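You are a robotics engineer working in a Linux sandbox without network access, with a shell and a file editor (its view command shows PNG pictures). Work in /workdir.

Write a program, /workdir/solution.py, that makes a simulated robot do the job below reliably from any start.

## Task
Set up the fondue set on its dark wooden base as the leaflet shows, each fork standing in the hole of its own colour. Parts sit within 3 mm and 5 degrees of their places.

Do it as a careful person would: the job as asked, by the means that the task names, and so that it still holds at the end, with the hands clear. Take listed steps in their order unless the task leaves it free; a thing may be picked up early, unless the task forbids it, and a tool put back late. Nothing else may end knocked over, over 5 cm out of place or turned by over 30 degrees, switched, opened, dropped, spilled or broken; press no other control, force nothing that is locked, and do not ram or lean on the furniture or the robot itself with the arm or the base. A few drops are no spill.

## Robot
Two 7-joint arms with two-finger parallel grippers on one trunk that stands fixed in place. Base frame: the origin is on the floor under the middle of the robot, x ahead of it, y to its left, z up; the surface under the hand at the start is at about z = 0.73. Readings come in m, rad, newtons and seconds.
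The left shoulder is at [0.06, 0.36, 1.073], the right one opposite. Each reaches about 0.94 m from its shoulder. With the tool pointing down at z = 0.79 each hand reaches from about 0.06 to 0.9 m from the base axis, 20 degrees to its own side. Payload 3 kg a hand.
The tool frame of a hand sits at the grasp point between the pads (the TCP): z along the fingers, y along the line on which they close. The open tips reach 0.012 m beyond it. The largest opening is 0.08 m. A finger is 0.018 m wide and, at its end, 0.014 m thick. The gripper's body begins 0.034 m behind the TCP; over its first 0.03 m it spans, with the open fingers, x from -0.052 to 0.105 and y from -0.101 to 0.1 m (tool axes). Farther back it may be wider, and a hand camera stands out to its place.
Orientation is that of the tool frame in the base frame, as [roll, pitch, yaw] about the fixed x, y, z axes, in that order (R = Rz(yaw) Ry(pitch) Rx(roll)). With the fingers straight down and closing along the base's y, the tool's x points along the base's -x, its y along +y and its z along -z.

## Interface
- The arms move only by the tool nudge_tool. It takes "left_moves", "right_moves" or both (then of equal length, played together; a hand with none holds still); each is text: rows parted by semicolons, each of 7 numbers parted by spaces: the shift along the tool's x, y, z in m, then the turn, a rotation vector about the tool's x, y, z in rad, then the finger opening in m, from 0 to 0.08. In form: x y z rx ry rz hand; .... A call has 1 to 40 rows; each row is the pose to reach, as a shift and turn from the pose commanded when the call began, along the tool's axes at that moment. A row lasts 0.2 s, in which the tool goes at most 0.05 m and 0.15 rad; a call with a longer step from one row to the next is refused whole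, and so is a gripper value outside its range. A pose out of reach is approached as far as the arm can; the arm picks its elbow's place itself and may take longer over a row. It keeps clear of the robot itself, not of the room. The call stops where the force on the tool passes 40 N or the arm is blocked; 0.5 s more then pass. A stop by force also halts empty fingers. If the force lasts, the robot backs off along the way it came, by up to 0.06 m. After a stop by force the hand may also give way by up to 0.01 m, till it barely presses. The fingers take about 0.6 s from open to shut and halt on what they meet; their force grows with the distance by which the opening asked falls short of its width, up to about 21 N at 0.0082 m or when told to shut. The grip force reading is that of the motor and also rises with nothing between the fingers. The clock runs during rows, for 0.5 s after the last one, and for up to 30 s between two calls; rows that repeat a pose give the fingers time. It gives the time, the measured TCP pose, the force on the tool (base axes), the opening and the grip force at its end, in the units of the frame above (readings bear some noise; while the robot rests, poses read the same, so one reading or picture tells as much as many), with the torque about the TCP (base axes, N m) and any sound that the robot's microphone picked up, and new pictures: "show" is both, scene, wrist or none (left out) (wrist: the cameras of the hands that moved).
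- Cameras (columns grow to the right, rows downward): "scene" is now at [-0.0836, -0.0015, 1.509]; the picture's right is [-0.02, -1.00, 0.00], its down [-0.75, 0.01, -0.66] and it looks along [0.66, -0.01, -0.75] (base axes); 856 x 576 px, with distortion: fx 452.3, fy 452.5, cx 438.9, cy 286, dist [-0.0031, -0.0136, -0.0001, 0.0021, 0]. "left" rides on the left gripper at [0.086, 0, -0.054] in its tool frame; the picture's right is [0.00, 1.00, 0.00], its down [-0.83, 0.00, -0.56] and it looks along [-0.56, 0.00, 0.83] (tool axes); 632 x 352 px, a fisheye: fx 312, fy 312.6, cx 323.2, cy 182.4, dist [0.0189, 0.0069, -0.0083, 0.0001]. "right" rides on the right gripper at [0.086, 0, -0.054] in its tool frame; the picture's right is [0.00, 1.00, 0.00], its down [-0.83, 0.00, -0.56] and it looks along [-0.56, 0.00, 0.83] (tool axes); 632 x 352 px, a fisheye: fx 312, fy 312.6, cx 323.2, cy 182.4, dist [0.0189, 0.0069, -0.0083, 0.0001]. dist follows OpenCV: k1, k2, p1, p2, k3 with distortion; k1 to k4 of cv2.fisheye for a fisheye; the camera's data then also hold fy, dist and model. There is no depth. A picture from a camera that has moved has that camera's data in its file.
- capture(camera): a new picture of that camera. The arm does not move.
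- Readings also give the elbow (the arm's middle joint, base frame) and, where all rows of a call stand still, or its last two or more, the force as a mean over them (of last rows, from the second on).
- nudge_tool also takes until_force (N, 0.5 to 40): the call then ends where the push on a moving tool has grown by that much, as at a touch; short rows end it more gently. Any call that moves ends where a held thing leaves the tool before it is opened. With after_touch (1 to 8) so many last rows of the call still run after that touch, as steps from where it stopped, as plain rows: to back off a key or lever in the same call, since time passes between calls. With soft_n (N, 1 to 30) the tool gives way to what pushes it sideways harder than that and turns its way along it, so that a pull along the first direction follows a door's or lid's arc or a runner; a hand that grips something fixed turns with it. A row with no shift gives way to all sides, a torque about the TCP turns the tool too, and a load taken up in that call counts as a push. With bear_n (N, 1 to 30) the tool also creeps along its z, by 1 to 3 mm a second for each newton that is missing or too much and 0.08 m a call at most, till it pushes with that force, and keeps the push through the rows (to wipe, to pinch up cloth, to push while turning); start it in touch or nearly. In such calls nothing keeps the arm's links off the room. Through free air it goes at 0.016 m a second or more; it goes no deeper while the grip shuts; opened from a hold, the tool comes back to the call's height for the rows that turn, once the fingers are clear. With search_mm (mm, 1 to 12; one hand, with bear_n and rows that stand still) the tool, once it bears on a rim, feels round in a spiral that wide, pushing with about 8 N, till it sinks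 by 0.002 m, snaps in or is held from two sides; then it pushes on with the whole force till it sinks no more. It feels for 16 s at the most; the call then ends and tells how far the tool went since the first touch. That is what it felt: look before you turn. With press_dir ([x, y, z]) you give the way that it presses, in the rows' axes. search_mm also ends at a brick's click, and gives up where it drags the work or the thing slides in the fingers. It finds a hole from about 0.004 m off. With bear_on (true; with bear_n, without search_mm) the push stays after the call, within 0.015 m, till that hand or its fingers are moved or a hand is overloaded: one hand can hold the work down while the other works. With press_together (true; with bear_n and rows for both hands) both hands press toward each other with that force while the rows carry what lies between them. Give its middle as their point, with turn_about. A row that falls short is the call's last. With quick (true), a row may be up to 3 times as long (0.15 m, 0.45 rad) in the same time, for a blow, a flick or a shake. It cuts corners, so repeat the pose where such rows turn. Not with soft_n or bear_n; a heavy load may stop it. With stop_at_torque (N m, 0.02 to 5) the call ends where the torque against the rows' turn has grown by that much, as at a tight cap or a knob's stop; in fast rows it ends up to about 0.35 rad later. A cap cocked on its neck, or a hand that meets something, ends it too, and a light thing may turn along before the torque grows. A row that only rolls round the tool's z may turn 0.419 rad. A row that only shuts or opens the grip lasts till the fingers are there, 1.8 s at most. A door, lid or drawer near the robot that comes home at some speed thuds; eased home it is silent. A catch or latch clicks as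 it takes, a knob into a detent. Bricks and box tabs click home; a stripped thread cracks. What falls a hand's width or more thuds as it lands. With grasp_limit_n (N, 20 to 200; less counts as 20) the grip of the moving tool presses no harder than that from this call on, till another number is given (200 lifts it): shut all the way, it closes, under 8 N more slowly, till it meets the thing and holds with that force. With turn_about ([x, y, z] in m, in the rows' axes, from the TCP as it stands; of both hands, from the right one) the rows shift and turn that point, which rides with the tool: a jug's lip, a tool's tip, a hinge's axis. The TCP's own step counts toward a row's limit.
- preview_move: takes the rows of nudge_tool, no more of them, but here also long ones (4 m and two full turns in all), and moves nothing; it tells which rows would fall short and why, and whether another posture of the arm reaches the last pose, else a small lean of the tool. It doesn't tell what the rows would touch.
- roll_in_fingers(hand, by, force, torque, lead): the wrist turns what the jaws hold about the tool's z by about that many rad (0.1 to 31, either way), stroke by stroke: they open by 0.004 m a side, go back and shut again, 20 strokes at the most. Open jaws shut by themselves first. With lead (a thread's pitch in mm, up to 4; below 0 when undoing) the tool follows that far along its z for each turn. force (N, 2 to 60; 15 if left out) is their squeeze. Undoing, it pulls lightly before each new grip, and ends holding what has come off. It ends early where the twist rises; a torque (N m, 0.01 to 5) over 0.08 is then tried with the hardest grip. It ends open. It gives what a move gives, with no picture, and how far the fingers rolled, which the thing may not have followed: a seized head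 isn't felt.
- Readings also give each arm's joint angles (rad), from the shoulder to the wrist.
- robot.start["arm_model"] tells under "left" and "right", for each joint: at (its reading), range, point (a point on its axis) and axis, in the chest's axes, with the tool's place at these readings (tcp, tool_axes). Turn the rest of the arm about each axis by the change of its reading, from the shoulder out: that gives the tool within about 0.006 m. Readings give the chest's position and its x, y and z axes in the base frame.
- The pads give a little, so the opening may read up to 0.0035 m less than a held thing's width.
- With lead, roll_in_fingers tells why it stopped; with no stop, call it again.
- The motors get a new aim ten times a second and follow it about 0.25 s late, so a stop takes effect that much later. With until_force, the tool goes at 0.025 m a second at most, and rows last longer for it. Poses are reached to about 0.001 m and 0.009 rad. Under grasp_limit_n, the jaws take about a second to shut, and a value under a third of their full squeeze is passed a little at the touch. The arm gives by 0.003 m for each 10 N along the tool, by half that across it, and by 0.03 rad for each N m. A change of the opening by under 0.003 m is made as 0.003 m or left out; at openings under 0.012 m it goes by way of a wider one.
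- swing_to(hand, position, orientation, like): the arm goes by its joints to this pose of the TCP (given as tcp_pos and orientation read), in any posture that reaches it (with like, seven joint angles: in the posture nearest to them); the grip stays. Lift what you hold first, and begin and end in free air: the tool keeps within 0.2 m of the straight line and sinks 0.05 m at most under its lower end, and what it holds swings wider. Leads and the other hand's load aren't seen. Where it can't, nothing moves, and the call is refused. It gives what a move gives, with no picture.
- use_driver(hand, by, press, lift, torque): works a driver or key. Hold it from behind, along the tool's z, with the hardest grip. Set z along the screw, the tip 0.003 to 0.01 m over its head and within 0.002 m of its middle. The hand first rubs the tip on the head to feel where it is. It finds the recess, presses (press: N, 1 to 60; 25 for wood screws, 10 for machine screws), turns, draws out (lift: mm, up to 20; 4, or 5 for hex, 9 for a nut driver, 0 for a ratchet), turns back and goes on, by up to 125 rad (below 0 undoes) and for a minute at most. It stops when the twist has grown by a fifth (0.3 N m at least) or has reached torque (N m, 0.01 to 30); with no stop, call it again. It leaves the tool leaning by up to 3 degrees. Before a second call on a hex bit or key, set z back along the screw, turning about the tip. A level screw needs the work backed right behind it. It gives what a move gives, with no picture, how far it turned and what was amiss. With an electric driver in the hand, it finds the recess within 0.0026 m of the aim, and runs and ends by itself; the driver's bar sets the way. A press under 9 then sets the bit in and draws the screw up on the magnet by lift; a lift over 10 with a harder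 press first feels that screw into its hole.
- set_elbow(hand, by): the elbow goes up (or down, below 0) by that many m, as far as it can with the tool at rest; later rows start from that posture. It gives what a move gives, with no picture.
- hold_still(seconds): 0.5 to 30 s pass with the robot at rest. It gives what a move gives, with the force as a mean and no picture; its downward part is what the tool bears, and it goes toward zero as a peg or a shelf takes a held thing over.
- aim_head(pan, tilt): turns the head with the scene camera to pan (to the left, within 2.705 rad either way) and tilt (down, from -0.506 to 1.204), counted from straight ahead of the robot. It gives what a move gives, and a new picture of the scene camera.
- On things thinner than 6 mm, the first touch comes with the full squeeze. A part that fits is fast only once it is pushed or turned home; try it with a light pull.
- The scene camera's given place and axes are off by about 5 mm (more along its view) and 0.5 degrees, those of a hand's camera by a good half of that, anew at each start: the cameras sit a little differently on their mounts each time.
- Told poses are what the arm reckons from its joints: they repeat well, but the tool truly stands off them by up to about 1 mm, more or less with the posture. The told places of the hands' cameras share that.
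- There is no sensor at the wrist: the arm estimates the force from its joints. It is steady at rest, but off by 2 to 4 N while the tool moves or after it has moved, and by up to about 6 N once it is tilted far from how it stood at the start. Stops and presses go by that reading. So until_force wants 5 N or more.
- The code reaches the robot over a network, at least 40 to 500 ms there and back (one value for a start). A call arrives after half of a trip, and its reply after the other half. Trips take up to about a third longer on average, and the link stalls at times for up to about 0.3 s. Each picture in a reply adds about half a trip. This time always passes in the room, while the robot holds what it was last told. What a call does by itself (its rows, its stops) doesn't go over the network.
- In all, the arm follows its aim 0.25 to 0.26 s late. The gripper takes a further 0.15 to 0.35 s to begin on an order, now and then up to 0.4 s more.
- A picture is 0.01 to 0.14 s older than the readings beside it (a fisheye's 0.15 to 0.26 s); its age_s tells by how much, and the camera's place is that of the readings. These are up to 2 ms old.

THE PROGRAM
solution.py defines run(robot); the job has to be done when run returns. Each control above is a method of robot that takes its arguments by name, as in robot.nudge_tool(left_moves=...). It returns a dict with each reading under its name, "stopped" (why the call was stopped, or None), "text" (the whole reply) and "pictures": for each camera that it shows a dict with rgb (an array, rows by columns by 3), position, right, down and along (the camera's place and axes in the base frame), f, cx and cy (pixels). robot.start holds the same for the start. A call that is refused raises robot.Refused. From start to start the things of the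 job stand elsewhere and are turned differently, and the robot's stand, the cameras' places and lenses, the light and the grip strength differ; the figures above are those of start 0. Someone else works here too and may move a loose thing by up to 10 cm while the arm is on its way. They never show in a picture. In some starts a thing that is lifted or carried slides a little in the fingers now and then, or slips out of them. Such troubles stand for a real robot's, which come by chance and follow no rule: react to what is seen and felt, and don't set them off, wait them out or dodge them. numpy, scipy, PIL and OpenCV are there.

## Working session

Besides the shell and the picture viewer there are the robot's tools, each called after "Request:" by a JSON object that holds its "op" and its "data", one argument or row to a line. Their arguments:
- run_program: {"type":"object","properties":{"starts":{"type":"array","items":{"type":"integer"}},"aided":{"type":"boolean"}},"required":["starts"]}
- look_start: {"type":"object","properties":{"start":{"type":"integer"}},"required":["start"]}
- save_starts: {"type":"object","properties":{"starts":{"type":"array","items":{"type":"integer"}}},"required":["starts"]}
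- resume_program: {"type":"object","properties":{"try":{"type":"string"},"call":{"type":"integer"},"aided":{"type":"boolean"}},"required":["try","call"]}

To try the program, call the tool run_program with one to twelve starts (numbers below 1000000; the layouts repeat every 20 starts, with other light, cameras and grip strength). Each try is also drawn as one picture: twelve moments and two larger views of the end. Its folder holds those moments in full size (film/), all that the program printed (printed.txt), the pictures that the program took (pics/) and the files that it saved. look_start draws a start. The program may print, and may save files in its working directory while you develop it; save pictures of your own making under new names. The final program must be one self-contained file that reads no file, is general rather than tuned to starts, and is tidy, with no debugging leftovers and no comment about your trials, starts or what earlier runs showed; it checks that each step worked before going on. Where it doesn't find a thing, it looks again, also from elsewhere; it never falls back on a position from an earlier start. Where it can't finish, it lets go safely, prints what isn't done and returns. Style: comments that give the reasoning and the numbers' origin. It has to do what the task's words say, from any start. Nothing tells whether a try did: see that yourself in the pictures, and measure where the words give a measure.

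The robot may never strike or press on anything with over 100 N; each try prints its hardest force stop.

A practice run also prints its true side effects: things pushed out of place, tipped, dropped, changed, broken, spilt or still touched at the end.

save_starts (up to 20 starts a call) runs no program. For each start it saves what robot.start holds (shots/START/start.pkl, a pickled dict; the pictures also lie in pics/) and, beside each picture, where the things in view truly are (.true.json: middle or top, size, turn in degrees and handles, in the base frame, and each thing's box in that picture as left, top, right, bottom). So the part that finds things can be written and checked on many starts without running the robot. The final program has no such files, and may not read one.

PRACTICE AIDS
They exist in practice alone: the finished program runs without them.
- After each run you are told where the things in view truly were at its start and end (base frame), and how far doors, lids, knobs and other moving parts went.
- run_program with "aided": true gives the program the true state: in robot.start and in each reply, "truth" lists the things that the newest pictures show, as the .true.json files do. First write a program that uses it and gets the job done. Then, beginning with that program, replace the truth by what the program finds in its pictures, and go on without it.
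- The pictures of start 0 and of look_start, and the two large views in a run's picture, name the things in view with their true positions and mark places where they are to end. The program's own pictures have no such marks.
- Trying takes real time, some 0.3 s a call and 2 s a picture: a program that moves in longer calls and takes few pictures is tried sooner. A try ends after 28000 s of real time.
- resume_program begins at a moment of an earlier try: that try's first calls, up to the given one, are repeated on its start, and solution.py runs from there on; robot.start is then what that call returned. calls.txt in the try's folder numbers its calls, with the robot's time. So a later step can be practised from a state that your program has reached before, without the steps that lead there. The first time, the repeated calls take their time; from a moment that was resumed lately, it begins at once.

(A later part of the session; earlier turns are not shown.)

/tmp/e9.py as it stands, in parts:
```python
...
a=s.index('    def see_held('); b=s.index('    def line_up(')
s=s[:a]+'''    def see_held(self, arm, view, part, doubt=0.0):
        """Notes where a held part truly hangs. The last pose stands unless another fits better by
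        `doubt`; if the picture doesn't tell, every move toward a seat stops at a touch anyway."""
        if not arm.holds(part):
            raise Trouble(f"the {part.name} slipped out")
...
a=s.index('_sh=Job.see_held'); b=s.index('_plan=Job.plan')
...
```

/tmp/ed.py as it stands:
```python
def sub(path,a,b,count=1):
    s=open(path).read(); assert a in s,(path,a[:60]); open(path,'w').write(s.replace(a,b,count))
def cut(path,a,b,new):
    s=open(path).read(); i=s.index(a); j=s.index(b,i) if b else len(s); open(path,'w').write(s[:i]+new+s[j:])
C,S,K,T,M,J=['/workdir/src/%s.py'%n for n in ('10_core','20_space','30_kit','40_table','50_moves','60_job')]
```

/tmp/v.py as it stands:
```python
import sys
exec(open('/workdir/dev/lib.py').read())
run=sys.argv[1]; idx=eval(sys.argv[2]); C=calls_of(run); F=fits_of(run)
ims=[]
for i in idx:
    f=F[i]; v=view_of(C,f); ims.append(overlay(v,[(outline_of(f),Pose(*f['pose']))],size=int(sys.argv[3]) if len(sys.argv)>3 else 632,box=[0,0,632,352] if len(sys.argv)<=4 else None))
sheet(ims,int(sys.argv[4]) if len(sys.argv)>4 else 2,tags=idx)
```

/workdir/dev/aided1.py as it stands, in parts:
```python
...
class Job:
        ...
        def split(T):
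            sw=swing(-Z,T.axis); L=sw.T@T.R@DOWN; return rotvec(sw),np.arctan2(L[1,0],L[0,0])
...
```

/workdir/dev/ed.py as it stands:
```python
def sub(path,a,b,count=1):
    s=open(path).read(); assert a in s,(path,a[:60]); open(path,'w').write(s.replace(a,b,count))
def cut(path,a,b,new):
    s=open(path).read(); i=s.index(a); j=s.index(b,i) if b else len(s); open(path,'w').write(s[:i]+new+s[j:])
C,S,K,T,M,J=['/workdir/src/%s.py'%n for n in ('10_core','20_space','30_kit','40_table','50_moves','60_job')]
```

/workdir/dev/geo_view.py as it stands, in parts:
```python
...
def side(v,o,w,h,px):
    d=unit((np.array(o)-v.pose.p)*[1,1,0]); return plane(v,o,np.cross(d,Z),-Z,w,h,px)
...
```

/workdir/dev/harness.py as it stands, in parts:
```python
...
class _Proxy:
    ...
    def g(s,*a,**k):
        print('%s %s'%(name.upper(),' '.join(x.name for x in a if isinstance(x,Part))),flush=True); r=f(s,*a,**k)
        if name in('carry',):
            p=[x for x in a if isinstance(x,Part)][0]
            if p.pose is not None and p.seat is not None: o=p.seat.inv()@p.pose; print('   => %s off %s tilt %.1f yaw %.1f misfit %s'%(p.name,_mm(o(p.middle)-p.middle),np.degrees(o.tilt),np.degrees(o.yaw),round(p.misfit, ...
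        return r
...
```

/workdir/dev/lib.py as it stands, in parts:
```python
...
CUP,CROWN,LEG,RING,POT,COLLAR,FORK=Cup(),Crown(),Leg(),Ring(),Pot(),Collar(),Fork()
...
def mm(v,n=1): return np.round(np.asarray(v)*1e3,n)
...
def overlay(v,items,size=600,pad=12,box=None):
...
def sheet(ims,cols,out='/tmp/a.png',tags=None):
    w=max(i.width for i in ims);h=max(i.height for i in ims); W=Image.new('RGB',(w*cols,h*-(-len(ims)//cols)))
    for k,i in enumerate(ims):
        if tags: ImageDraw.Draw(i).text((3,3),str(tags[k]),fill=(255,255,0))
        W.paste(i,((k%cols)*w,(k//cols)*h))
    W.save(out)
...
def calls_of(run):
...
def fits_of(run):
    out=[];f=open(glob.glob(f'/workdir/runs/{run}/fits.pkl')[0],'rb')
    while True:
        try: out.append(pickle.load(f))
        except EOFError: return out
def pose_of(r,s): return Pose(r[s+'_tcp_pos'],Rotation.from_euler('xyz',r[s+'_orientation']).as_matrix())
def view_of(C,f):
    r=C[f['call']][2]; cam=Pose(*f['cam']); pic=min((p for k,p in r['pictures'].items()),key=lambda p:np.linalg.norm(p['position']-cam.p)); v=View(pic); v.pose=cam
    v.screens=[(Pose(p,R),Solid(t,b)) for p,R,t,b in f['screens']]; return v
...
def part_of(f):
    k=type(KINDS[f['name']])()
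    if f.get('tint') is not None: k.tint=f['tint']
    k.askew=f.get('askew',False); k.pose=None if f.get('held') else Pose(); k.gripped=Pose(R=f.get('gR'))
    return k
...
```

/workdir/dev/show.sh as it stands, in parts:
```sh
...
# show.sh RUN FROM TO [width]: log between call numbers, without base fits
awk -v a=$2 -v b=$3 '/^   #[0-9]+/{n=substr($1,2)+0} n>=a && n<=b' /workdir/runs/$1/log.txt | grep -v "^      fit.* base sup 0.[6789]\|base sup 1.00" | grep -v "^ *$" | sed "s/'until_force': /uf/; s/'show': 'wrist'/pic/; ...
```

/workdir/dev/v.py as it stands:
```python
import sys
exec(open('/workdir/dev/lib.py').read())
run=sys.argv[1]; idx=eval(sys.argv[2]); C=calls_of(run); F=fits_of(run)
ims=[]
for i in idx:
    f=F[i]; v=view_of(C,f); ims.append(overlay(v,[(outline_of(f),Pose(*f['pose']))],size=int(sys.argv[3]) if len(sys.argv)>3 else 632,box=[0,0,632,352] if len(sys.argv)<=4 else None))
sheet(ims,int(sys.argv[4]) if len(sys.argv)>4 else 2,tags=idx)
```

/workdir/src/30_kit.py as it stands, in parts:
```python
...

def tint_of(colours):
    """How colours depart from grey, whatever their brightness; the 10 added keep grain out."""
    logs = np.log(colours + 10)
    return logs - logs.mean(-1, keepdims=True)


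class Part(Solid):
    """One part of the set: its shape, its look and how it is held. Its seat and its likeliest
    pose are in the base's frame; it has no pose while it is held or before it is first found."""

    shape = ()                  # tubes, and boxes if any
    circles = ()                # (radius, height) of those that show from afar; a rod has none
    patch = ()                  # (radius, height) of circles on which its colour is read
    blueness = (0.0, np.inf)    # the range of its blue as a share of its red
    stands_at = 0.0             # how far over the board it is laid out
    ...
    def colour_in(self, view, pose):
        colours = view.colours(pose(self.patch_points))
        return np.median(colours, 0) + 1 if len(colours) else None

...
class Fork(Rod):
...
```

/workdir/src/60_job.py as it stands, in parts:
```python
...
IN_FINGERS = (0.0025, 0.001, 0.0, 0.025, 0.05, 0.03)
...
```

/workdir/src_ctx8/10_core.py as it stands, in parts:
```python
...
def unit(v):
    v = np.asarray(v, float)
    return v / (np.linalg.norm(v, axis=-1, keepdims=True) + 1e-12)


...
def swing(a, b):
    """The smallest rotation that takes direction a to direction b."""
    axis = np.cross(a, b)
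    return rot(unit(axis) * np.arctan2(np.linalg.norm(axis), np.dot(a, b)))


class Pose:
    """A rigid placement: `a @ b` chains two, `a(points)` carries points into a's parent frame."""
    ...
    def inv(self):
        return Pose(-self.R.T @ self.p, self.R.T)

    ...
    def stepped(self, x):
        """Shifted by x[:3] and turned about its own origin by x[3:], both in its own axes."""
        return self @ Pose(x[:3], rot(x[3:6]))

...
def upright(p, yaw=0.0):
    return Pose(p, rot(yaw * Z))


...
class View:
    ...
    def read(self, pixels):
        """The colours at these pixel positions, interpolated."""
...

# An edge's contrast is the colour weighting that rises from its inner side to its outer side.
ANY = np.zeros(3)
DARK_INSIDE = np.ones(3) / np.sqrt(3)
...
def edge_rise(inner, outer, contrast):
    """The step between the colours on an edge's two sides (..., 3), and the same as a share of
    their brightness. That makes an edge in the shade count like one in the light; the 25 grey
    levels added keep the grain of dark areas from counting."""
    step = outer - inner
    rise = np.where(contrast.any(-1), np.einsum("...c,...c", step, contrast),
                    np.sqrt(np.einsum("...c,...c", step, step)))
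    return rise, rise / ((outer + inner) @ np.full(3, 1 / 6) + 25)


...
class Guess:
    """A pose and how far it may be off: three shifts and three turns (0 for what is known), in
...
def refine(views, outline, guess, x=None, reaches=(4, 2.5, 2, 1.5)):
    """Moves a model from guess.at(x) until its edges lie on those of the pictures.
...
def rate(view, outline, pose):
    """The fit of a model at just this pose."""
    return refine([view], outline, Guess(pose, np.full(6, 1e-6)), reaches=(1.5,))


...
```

View /workdir/runs/018_start112/film.png

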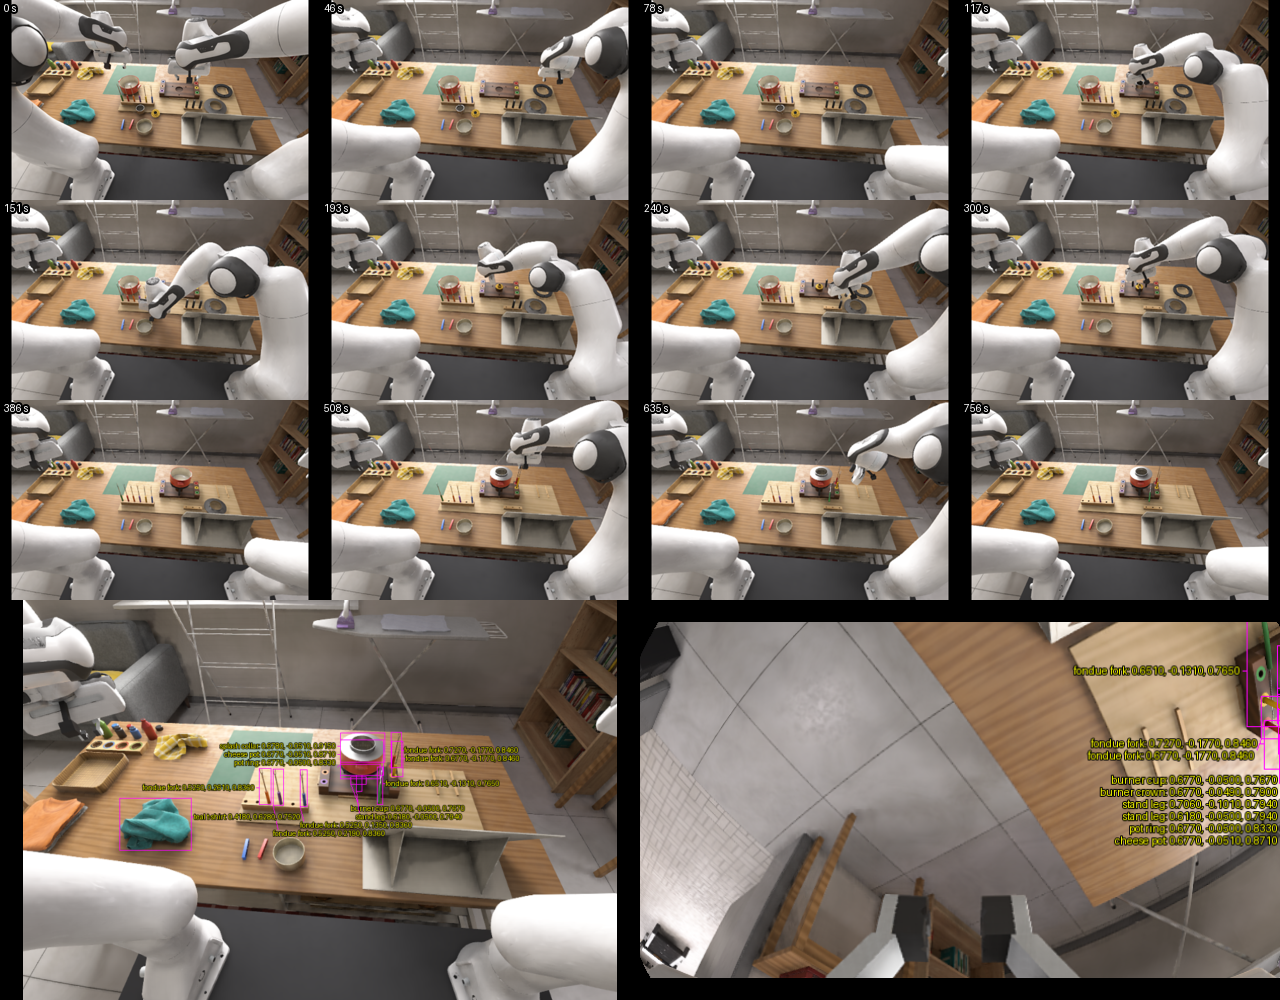

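```bash
cd /workdir; for r in runs/01[0-8]*; do echo "$r: carries $(grep -c '^CARRY\|^TRANSFER\|^PLACE' $r/log.txt 2>/dev/null) $(grep -h 'left the tool\|slid\|slipped' $r/log.txt | grep -v '^   #' | cut -c1-40 | tr '\n' ';')"; done; cat > /tmp/r.py <<'EOF'
exec(open('/workdir/dev/lib.py').read())
C=calls_of('018_start112'); F=fits_of('018_start112')
print(C[177][2]['text'][-900:])
f=F[161]; g=pose_of(C[175][2],'left').inv()@Pose(*f['pose'])
pot=upright([.677,-.051,.832],np.pi/2); tree=KDTree(np.concatenate([pot(POT.surface),upright([.678,-.051,.9035])(COLLAR.surface)]))
for n in (176,177):
    o=pose_of(C[n-1][2],'left')
    for i,row in enumerate(C[n][1]['left_moves'].split(';')):
        x=np.array(row.split(),float); t=o.stepped(x); p=t@g
        print(n,i+1,mm(t.p,0),mm(p.p,0),'tilt %.0f'%np.degrees(p.tilt),'gap %.0f'%(1e3*tree.query(p(FORK.surface))[0].min()))
p=pose_of(C[177][2],'left')@g; print(mm(p.p),tree.query(p(FORK.surface))[0].min())
EOF
python /tmp/r.py
```

```text
runs/010_start0: carries  
runs/010_start8: carries  
runs/011_start1: carries  
runs/011_start2: carries  
runs/011_start3: carries  
runs/011_start8: carries  
runs/012_start4: carries  
runs/013_start3: carries  
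runs/014_start1: carries 15 fork: stopped in row 9 (right hand): the;
runs/014_start19: carries 14 
runs/014_start4: carries 25 leg: stopped in row 7 (left hand): the h;fork: stopped in row 11 (right hand): th;
runs/014_start8: carries 17 
runs/015_start0: carries 11 
runs/016_start1: carries 18 cup: stopped in row 6 (right hand): the ;fork: the fork has slid too far in the f;fork: the fork has slid too far in the f;
runs/016_start19: carries 21 
runs/016_start4: carries 19 fork: the fork has slid too far in the f;
runs/017_start19: carries 10 
runs/018_start106: carries 14 
runs/018_start110: carries 22 cup: stopped in row 5 (right hand): the ;
runs/018_start112: carries 20 cup: stopped in row 8 (right hand): the ;leg: the leg has slid too far in the fin;fork: stopped in row 3 (left hand): the ;
7, 0.9869]
left_orientation: [3.088, -0.204, 0.283]
left_contact_force: [-0.8, -0.2, 1.4]
left_torque: [-0.16, -0.06, -0.12]
left_gripper_width: 0.0
left_grasp_force: 21.5
left_joint angles: [0.55, 0.565, 0.257, 1.541, -0.358, 0.929, -1.909]
left_elbow: [0.2513, 0.2191, 1.2971]
right_tcp_pos: [0.423, -0.6209, 1.1202]
right_orientation: [3.141, -0.003, 2.543]
right_contact_force: [2.0, -0.6, 0.0]
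right_torque: [0.06, 0.13, 0.06]
right_gripper_width: 0.018
right_grasp_force: 0.1
right_joint angles: [-0.161, -0.37, -0.417, 2.299, -0.157, 1.192, 0.106]
right_elbow: [0.0109, -0.3861, 1.3948]
left joints allow a turn about the tool's z of: [1.92, -4.538]
chest position: [-0.0002, 0.0, 1.0731]
chest axes: [[1.0, 0.0002, 0.0], [-0.0002, 1.0, 0.0], [0.0, 0.0, 1.0]]
head pan, tilt: [0.079, 0.853]
stopped in row 3 (left hand): the held thing left the tool; the commanded pose is now the measured one
176 1 [502. 336. 979.] [505. 330. 805.] tilt 2 gap 340
176 2 [480. 327. 979.] [485. 316. 805.] tilt 4 gap 337
176 3 [457. 317. 979.] [464. 301. 806.] tilt 6 gap 335
176 4 [435. 308. 979.] [443. 287. 807.] tilt 8 gap 335
176 5 [412. 299. 979.] [422. 274. 807.] tilt 9 gap 337
176 6 [407. 283. 980.] [417. 253. 809.] tilt 10 gap 324
176 7 [418. 261. 980.] [427. 228. 810.] tilt 12 gap 298
176 8 [428. 239. 981.] [437. 202. 811.] tilt 13 gap 273
176 9 [439. 217. 981.] [446. 178. 812.] tilt 13 gap 249
176 10 [449. 195. 981.] [455. 153. 813.] tilt 14 gap 226
176 11 [459. 173. 982.] [464. 130. 813.] tilt 15 gap 204
176 12 [470. 151. 982.] [472. 107. 814.] tilt 15 gap 183
176 13 [480. 129. 983.] [481.  84. 815.] tilt 15 gap 163
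176 14 [490. 107. 983.] [489.  62. 815.] tilt 15 gap 142
176 15 [501.  86. 984.] [498.  41. 815.] tilt 15 gap 120
176 16 [511.  64. 984.] [506.  20. 815.] tilt 15 gap 99
176 17 [521.  42. 984.] [515.   0. 815.] tilt 14 gap 79
176 18 [532.  20. 985.] [524. -19. 815.] tilt 13 gap 60
176 19 [542.  -2. 985.] [533. -38. 815.] tilt 12 gap 44
176 20 [552. -24. 986.] [543. -57. 815.] tilt 11 gap 33
176 21 [563. -46. 986.] [553. -75. 815.] tilt 10 gap 23
176 22 [573. -68. 986.] [564. -93. 814.] tilt 9 gap 15
177 1 [585. -90. 986.] [ 577. -110.  813.] tilt 7 gap 25
177 2 [ 596. -111.  987.] [ 589. -127.  813.] tilt 6 gap 29
177 3 [ 606. -133.  988.] [ 601. -144.  814.] tilt 4 gap 34
177 4 [ 617. -155.  988.] [ 615. -160.  814.] tilt 2 gap 43
177 5 [ 627. -177.  988.] [ 628. -177.  814.] tilt 0 gap 55
177 6 [ 627. -177.  988.] [ 628. -177.  814.] tilt 0 gap 55
177 7 [ 627. -177.  988.] [ 628. -177.  814.] tilt 0 gap 55
[ 594.3 -135.3  813.4] 0.031543430674193455grep: runs/010_start0/log.txt: No such file or directory
grep: runs/010_start8/log.txt: No such file or directory
grep: runs/011_start1/log.txt: No such file or directory
grep: runs/011_start2/log.txt: No such file or directory
grep: runs/011_start3/log.txt: No such file or directory
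grep: runs/011_start8/log.txt: No such file or directory
grep: runs/012_start4/log.txt: No such file or directory
grep: runs/013_start3/log.txt: No such file or directory
```

```bash
cd /workdir; python dev/v.py 018_start110 "[171,173,162,163]" 420 4; grep -n "base sup" runs/018_start110/log.txt | awk '{print $2,$5,$7,$9,$10,$11,$12}' | awk 'NR%6==1' | head -30;  grep -h "left the tool" runs/01[4-8]*/log.txt | grep "^   #" | cut -c1-110
```

```text
fit[5] 1.00 1.00 [ 777.6 -150.6 739.4]
fit[32] 0.92 0.50 [ 777.4 -150.1 739.3]
fit[47] 0.71 0.15 [ 777.5 -150.2 739.5]
fit[61] 0.89 0.39 [ 777.2 -150.3 739.3]
fit[75] 0.82 0.49 [ 776.9 -150.3 739.
fit[93] 0.97 0.30 [ 779.2 -151. 739.7]
fit[107] 1.00 0.49 [ 779.6 -151. 739.5]
fit[122] 1.00 0.29 [ 780.1 -150.9 739.
fit[138] 0.97 0.32 [ 779.9 -151.7 739.6]
fit[150] 0.94 0.30 [ 780. -151. 739.2]
fit[164] 0.93 0.26 [ 779.2 -150.9 739.1]
fit[197] 0.96 0.57 [ 779.9 -150.6 739.9]
fit[257] 0.96 0.57 [ 779.7 -150.8 739.7]
fit[317] 0.96 0.58 [ 779.6 -151.1 739.7]
fit[377] 0.96 0.58 [ 779.8 -150.8 739.4]
```

View /tmp/a.png

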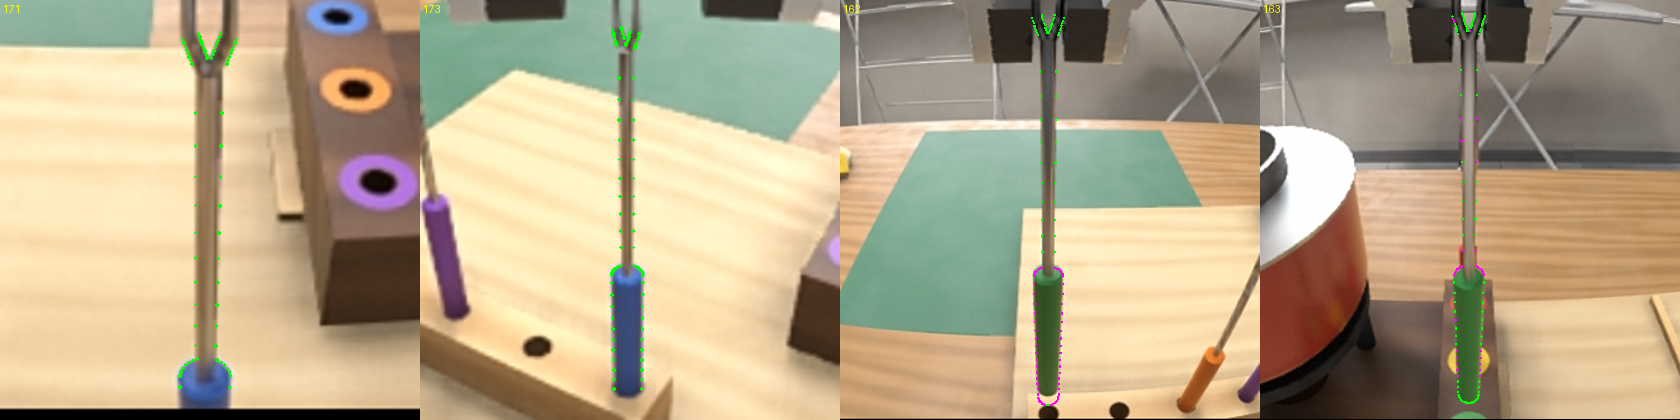

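```bash
cd /workdir; awk '/fit\[75\]/,/fit\[93\]/' runs/018_start110/log.txt | sed "s/'until_force': /uf/; s/'show': 'wrist'/pic/; s/  */ /g" | cut -c1-170; grep -h -B3 "^[a-z]*: stopped in row" runs/01[4-8]*/log.txt | grep -v "fit\|find" | cut -c1-100 | head -0; for r in 014_start1 014_start4; do grep -B4 "w 0.0 TOUCH" runs/$r/log.txt | grep -v fit | cut -c1-110; done
```

```text
 fit[75] base sup 0.82 view 0.49 p [ 776.9 -150.3 739. ] d [-0.1 0.1 -0.7] tilt 0.1 yaw 90.2 
 #75 t244 R rows 14 {uf6} -> p [ 806.2 -199.7 810.8] F [-1. 1.5 0.2] w 14.8 TOUCH e26/-3 
 #76 t245 R rows 1 {} -> p [ 806.2 -199.9 811.3] F [-1.1 1.6 -0.9] w 14.8 e26/-3 
 #77 t246 R rows 3 {} -> p [ 806.2 -199.8 811.1] F [-0.2 0.3 1. ] w 30.0 e27/-3 
 #78 t249 R rows 9 {pic} -> p [ 805.5 -199.7 881.2] F [ 0.7 2.6 -1.1] w 30.0 e28/-3 
 fit[76] base sup 1.00 view 0.42 p [ 777. -150.3 739.2] d [ 0.1 -0. 0.2] tilt 0.0 yaw 90.2 
 fit[77] leg sup 0.82 view 1.00 p [ 807.1 -201.5 751. ] d [ 0.4 -0.2 -0.3] tilt 0.6 yaw 157.7 | vs truth [ 0.3 -0.9 0.5] tilt 0.0 yaw 157.0
 => leg off [-0.6 -0.6 -0.3] tilt 0.6 yaw 67.5 misfit 0.3
CARRY leg
 plan leg right score 1.00 merit 1.16 lean 0 grip [ 0. 0. 60.] target [ 0. 59. 12.]
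 #79 t253 R rows 14 {pic} -> p [ 615.9 -290.7 873.5] F [-0.6 2.2 -0.2] w 30.0 e15/0 
 fit[78] leg sup 0.94 view 1.00 p [ 615.7 -290.5 742.5] d [0.2 0.3 0.2] tilt 0.7 yaw 90.2 | vs truth [ 0.2 -0.8 -0. ] tilt 0.0 yaw 90.0
 plan leg right score 1.00 merit 1.24 lean 1 grip [ 0. 0. 60.] target [ 0. 59. 12.]
 #80 t255 R rows 5 {pic} -> p [ 614.9 -290.1 872.5] F [-1.3 1.7 0.4] w 30.0 e20/-1 
 fit[79] leg sup 0.91 view 1.00 p [ 615.6 -290.4 742.5] d [0.1 0.4 0.3] tilt 0.2 yaw 90.2 | vs truth [ 0.5 -0.4 0. ] tilt 0.0 yaw 90.0
 plan leg right score 1.00 merit 1.24 lean 0 grip [ 0. 0. 60.] target [ 0. 59. 12.]
 GRASP leg right score 1.00 merit 1.24 lean 0 grip [ 0. 0. 60.] target [ 0. 59. 12.]
 #81 t261 R rows 25 {uf8} -> p [ 615.6 -289.8 802.9] F [-1.6 2.1 1.9] w 30.0 e21/0 
 #82 t263 R rows 3 {} -> p [ 615.2 -290. 802.1] F [-1.7 2.6 1.4] w 14.8 e21/0 
 #83 t265 R rows 7 {pic} -> p [ 615.5 -290. 840.3] F [-1.4 0.2 -0.5] w 14.8 e19/0 
 fit[80] leg sup 0.82 view 0.63 p [ 616.4 -290.4 780.9] d [0.7 0.9 0. ] tilt 1.2 yaw 90.1 held tcp [ 0.1 0. 59.6] best 0.87 [-1. -0.8 1.4] | vs truth [-0.4 -0.9 0.4] tilt
INSERT leg
 #84 t269 R rows 10 {pic} -> p [ 717.8 -148.5 848.1] F [-1.5 0.6 0.2] w 14.8 e18/0 
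 fit[81] leg sup 0.73 view 0.63 p [ 717.8 -149.7 788.6] d [0. 0.1 0. ] tilt 0.3 yaw 75.3 held tcp [ 0.3 -0.2 59.5] best 0.73 [0. 0. 0.] | vs truth [-0.4 -0.9 0.1] tilt 1.
 fit[82] base sup 0.98 view 0.78 p [ 777.2 -150.8 739.5] d [ 0.2 -0.5 0.2] tilt 0.0 yaw 90.2 
 #85 t272 R rows 9 {uf8, pic} -> p [ 717.9 -149.5 828.3] F [-1.3 0.1 -1.1] w 14.8 e18/-1 
 fit[83] leg sup 0.69 view 0.63 p [ 717.6 -150.6 768.5] d [-0. 0. -0.] tilt 0.3 yaw 75.4 kept tcp [ 0.3 -0.2 59.5] best 0.71 [-0.2 -0.1 -0. ] | vs truth [-0.5 -0.8 0. ] t
 fit[84] base sup 0.97 view 0.74 p [ 777.2 -150.3 739.4] d [ 0. 0.5 -0.1] tilt 0.0 yaw 90.2 
 #86 t274 R rows 4 {uf8, pic} -> p [ 718.7 -149.6 823.2] F [ 1.6 2.7 -0.4] w 14.8 e18/-1 
 fit[85] leg sup 0.68 view 0.63 p [ 718.7 -150.8 763.5] d [-0. 0. 0.] tilt 0.3 yaw 75.3 kept tcp [ 0.3 -0.2 59.5] best 0.70 [-0.1 -0.1 -0. ] | vs truth [-0.4 -1. 0. ] til
 fit[86] base sup 0.98 view 0.71 p [ 777.3 -150.3 739.4] d [ 0.1 -0. 0. ] tilt 0.0 yaw 90.1 
 #87 t278 R rows 14 {uf6} -> p [ 718.9 -149.8 810.3] F [1.2 0.4 0.4] w 14.8 TOUCH e18/-1 
 #88 t279 R rows 1 {} -> p [ 718.6 -149.9 811.1] F [ 1.4 0.6 -0.5] w 14.8 e18/0 
 #89 t281 R rows 3 {} -> p [ 718.7 -149.8 811.2] F [1.3 0.5 0.5] w 29.6 e18/0 
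 #90 t283 R rows 9 {pic} -> p [ 718.2 -149.8 881.4] F [0. 1.3 2. ] w 29.6 e17/-1 
 fit[87] base sup 0.99 view 0.72 p [ 777.1 -150.3 739.1] d [-0.3 0.1 -0.3] tilt 0.0 yaw 90.1 
 fit[88] leg sup 0.87 view 1.00 p [ 717.9 -151. 751. ] d [-0.1 -0.6 -0.1] tilt 0.9 yaw 75.1 | vs truth [-0.7 -1.2 0.5] tilt 0.0 yaw 76.0
 => leg off [-0.8 0.8 -0.1] tilt 0.9 yaw -15.0 misfit 0.37
CARRY ring
 plan ring right score 0.29 merit 0.05 lean 23 grip [42. 42. 9.] target [-0. -0. 89.]
 #91 t285 R rows 3 {} -> p [ 718.2 -149.8 881.3] F [0.1 1.3 1.9] w 43.7 e17/-1 
 #92 t290 R rows 17 {pic} -> p [ 851.5 -464.4 825.7] F [-0.3 1.5 1.9] w 43.7 e46/-7 
 fit[89] ring sup 0.84 view 0.95 p [ 794.8 -481.3 746.9] d [-1. -1.5 0.5] tilt 0.3 yaw -29.9 marks 1.00/60 | vs truth [-0.2 -1.3 0.4] tilt 0.0 yaw 90.0
 plan ring right score 0.31 merit 0.24 lean 15 grip [-23. -55. 9.] target [-0. -0. 89.]
 #93 t293 R rows 9 {pic} -> p [ 748.6 -516.5 826.6] F [-1.2 1.5 2.2] w 43.7 e7/0 
 fit[90] ring sup 0.84 view 0.84 p [ 795.9 -480.6 746.9] d [1.1 0.7 0. ] tilt 0.2 yaw -30.0 marks 0.93/40 | vs truth [ 0.8 -0.6 0.4] tilt 0.0 yaw 90.0
 plan ring right score 0.33 merit 0.25 lean 22 grip [-23. -55. 9.] target [-0. -0. 89.]
 GRASP ring right score 0.33 merit 0.25 lean 22 grip [-23. -55. 9.] target [-0. -0. 89.]
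 #94 t300 R rows 25 {uf8} -> p [ 748.8 -516.4 755.2] F [-2.4 0.7 2.6] w 43.7 e3/0 
 #95 t302 R rows 3 {} -> p [ 747.3 -514.7 756.3] F [-12.7 3.2 6. ] w 24.7 e4/-2 
 #96 t304 R rows 7 {pic} -> p [ 748.7 -515.8 794.3] F [-0.7 0.5 -1.7] w 24.3 e3/0 
 fit[91] ring sup 0.92 view 0.63 p [ 794.7 -480.5 784.8] d [-2.8 2.4 0.2] tilt 0.3 yaw -27.4 held tcp [-24.4 -53. 9.6] best 0.92 [0. 0. 0.] marks 1.00/40 | vs truth [ 0.6
INSERT ring
 #97 t308 R rows 17 {pic} -> p [ 728.8 -183.7 878.7] F [-1.1 0.8 -0.7] w 24.3 e9/0 
 fit[92] ring sup 0.80 view 0.63 p [ 776.5 -150.7 869.4] d [-0. 0. -0.] tilt 0.3 yaw -29.9 kept tcp [-24.4 -53. 9.6] best 0.80 [-0. -0. 0.] marks 0.96/40 | vs truth [ 0.4
 fit[93] base sup 0.97 view 0.30 p [ 779.2 -151. 739.7] d [ 2.2 -0.8 0.6] tilt 0.1 yaw 90.3 
   #117 t348 R rows 3 {} -> p [575.2 152.5 913.5] F [-1.1 -3.3 -0.3] w 8.0  
   #118 t351 R rows 11 {'show': 'wrist'} -> p [575.1 153.  977.6] F [ 0.2 -2.9  0.4] w 8.0  
INSERT fork
   #119 t354 R rows 36 {'show': 'wrist'} -> p [ 547.5   57.2 1068.7] F [-1.  -3.4 -0.4] w 0.0 TOUCH clock: 353
   plan leg left score 1.00 lean 15 target [-51. -29.  12.]
PICK leg
   #108 t366 L rows 19 {'until_force': 8} -> p [735.7 144.8 802.8] F [ 1.7  0.6 -1.2] w 29.9  
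   #109 t368 L rows 3 {} -> p [735.6 144.9 802.7] F [ 1.6  0.5 -1.2] w 15.0  
   #110 t370 L rows 7 {'show': 'wrist'} -> p [736.4 143.7 843. ] F [ 2.   2.7 -1.4] w 0.0 TOUCH clock: 370.1 |
--
   #230 t751 R rows 3 {} -> p [ 723.6 -136.2  914. ] F [ 0.2  0.7 -1. ] w 8.2  
   #231 t754 R rows 11 {'show': 'wrist'} -> p [ 723.5 -135.9  979.1] F [-2.5  0.7 -2.1] w 8.2  
INSERT fork
   #232 t758 R rows 13 {'show': 'wrist'} -> p [532.3 -90.3 988.8] F [-0.9  0.7 -2.1] w 0.0 TOUCH clock: 757.6 
```

```bash
cd /workdir; cat > /tmp/h4.py <<'EOF'
exec(open('/workdir/dev/lib.py').read())
C=calls_of('018_start110'); F=fits_of('018_start110'); ims=[]
f=F[162]; v=view_of(C,f); p=part_of(f); g=Pose(*f['guess']); print(f['tint'],p.colour_in(v,g))
ims.append(overlay(v,[(p.outline,g)],size=700)); print(rate(v,p.outline,g).support)
fit=refine([v],p.outline,Guess(g,[.001,.001,1e-5,.01,.01,.01])); print(fit.support); ims.append(overlay(v,[(p.outline,fit.pose)],size=700))
p.pose=Pose(); fit=refine([v],p.outline,Guess(g,[.001,.001,1e-5,.01,.01,.01])); print(fit.support,mm(fit.pose.p-g.p)); ims.append(overlay(v,[(p.outline,fit.pose)],size=700))
sheet([i.crop((250,350,450,700)).resize((400,700)) for i in ims],3)
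EOF
python /tmp/h4.py
```

```text
[-0.01272917  0.3169713  -0.3042426 ] [54.83249 82.94731 38.67604]
0.25
0.45719964885487663
0.9285714285714286 [ 0.6  0.6 -0. ]
```

View /tmp/a.png

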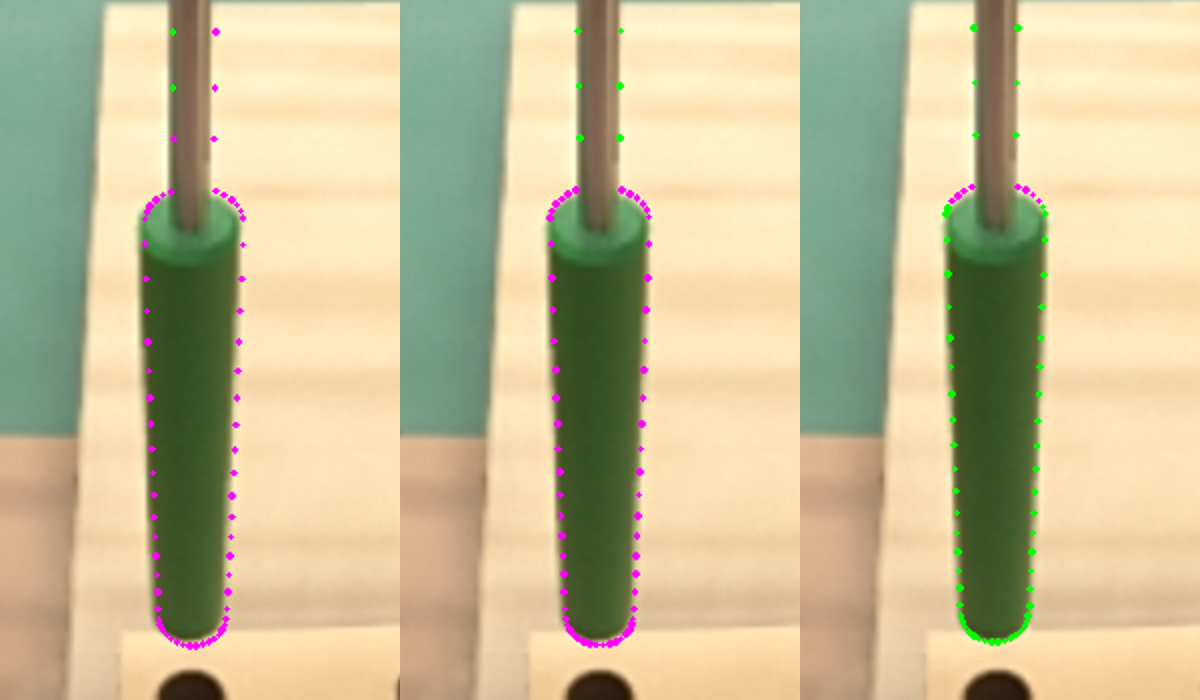

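```bash
cd /workdir; cat > /tmp/e3.py <<'EOF'
exec(open('/workdir/dev/ed.py').read())
cut(K,"def tint_of","class Part","")
sub(C,'''# An edge's contrast is the colour weighting that rises from its inner side to its outer side.
''','''def tint_of(colours):
    """How colours depart from grey, whatever their brightness; the 10 added keep grain out."""
    logs = np.log(colours + 10)
    return logs - logs.mean(-1, keepdims=True)


# An edge's contrast is the colour weighting that rises from its inner side to its outer side.
# One whose weights sum to zero is a hue: then any step counts, provided that the tint rises so.
''')
sub(C,'''    rise = np.where(contrast.any(-1), np.einsum("...c,...c", step, contrast),
                    np.sqrt(np.einsum("...c,...c", step, step)))
''','''    size, weighted = np.sqrt(np.einsum("...c,...c", step, step)), np.abs(contrast.sum(-1)) > 1e-4
    if np.any(contrast.any(-1) & ~weighted):
        gain = np.einsum("...c,...c", tint_of(outer) - tint_of(inner), contrast)
        size *= np.where(contrast.any(-1), np.clip(gain / GATE, 0, 1), 1)
    rise = np.where(weighted, np.einsum("...c,...c", step, contrast), size)
''')
sub(C,"ANY = np.zeros(3)","GATE=0.05\nANY = np.zeros(3)")
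EOF
python /tmp/e3.py; cat > dev/t_held.py <<'EOF'
exec(open('/workdir/dev/lib.py').read())
res={}
for run in ('017_start19','018_start110','018_start106','018_start112'):
  C=calls_of(run); F=fits_of(run)
  for i,f in enumerate(F):
    if f['name']!='fork': continue
    name,k,r=C[f['call']]; side='left' if 'left_moves' in k else 'right'; w=r[side+'_gripper_width']
    if not .007<w<.009: continue
    v=view_of(C,f); pose=Pose(*f['pose']); tool=pose_of(r,side)
    if np.linalg.norm(pose(.175*Z)-tool.p)>.005: continue
    T=[t for t in r['truth'] if t['name']=='fondue fork']; t=min(T,key=lambda t:np.linalg.norm(pose(.097*Z)-t['centre']))
    g=pose
    if t['tilt']<.5: R=swing(pose.axis,Z)@pose.R; g=Pose(pose(.175*Z)-.175*Z,R)
    across=unit(np.cross(tool.R[:,1],g.axis)); frame=Pose(tool.p,np.column_stack([across,np.cross(g.axis,across),g.axis]))
    line_='%s %3d gap %3.0f '%(run[-3:],i,(g.p[2]-.784)*1e3)
    for mode in (0,.02,.05,.1):
        p=Fork(None if mode else Pose()); GATE=mode; p.gripped=Pose(); p.tint=f['tint']; G=Guess(g,IN_FINGERS,frame); fs=[refine([v],p.outline,G,np.array([x,0,0,0,a,0.])) for a in np.arange(-.06,.061,.02) for x in (-.002,0,.002)]; fit=max(fs,key=lambda f:f.merit); d=frame.R.T@(fit.pose(.097*Z)-t['centre']); wrong=max([q.merit for q in fs if np.linalg.norm(q.pose.p-fit.pose.p)>.003],default=0)
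        line_+='| %.2f %5.1f wr %.2f '%(fit.support,d[0]*1e3,wrong); res.setdefault(mode,[]).append([*d[:2]*1e3,fit.support,fit.merit-wrong])
    if max(abs(res[m][-1][0]) for m in res)>2 or res[.05][-1][2]<.55: print(line_,np.round(f['tint'],1))
for m in res: a=np.array(res[m]); print(m,len(a),np.std(a[:,:2],0).round(2),np.abs(a[:,:2]).max(0).round(1),'sup',np.percentile(a[:,2],[0,10,50]).round(2),'margin',np.percentile(a[:,3],[0,10,50]).round(2))
EOF
python dev/t_held.py
```

```text
112 142 gap   9 | 0.87  -2.7 wr 0.74 | 0.86  -2.8 wr 0.74 | 0.86  -2.8 wr 0.76 | 0.86  -2.7 wr 0.76  [ 0.8 -0.2 -0.6]
112 146 gap   5 | 0.81  -2.3 wr 0.72 | 0.83  -1.9 wr 0.65 | 0.83  -1.9 wr 0.51 | 0.83  -1.9 wr 0.65  [ 0.8 -0.2 -0.6]
112 152 gap  33 | 0.75  -6.3 wr 0.74 | 0.66  -1.9 wr 0.65 | 0.71  -2.0 wr 0.66 | 0.69  -2.0 wr 0.66  [ 0.6  0.3 -0.9]
0 78 [1.17 0.53] [6.3 1.7] sup [0.7  0.8  0.88] margin [0.   0.03 0.1 ]
0.02 78 [0.95 0.54] [2.8 1.7] sup [0.65 0.77 0.86] margin [0.01 0.02 0.14]
0.05 78 [0.94 0.54] [2.8 1.7] sup [0.64 0.77 0.87] margin [0.   0.03 0.11]
0.1 78 [0.92 0.53] [2.7 1.7] sup [0.57 0.75 0.87] margin [0.   0.03 0.14]
```

```bash
cd /workdir; cat > /tmp/h5.py <<'EOF'
exec(open('/workdir/dev/lib.py').read())
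res=[]
for run in ('017_start19','018_start110','018_start106','018_start112'):
  C=calls_of(run); F=fits_of(run)
  for i,f in enumerate(F[:200]):
    if f['name']!='fork' or f['tint'] is None or f['support']<.55: continue
    name,k,r=C[f['call']]; side='left' if 'left_moves' in k else 'right'; w=r[side+'_gripper_width']
    if w<.012: continue
    v=view_of(C,f); pose=Pose(*f['pose']); o=[]
    for mode in (0,1):
        p=Fork(None if mode else Pose()); p.gripped=Pose(); p.askew=pose.tilt>.1; p.tint=f['tint']; o.append(rate(v,p.outline,pose).support)
    res.append(o)
    if o[1]<.68: print(run,i,np.round(o,2),np.round(f['tint'],1),'%.0f'%np.degrees(pose.tilt))
print(len(res),np.percentile(res,[0,10,50],axis=0).round(2))
EOF
python /tmp/h5.py
```

```text
017_start19 57 [0.68 0.65] [ 0.6  0.3 -0.9] 0
017_start19 67 [0.61 0.65] [-0.1  0.4 -0.3] 0
017_start19 96 [0.73 0.62] [-0.3 -0.1  0.3] 0
017_start19 116 [0.55 0.58] [ 0.7  0.1 -0.9] 0
018_start106 143 [0.7  0.67] [-0.1  0.4 -0.3] 1
018_start112 159 [0.72 0.62] [ 0.6  0.3 -0.9] 1
126 [[0.55 0.58]
 [0.74 0.75]
 [0.92 0.93]]
```

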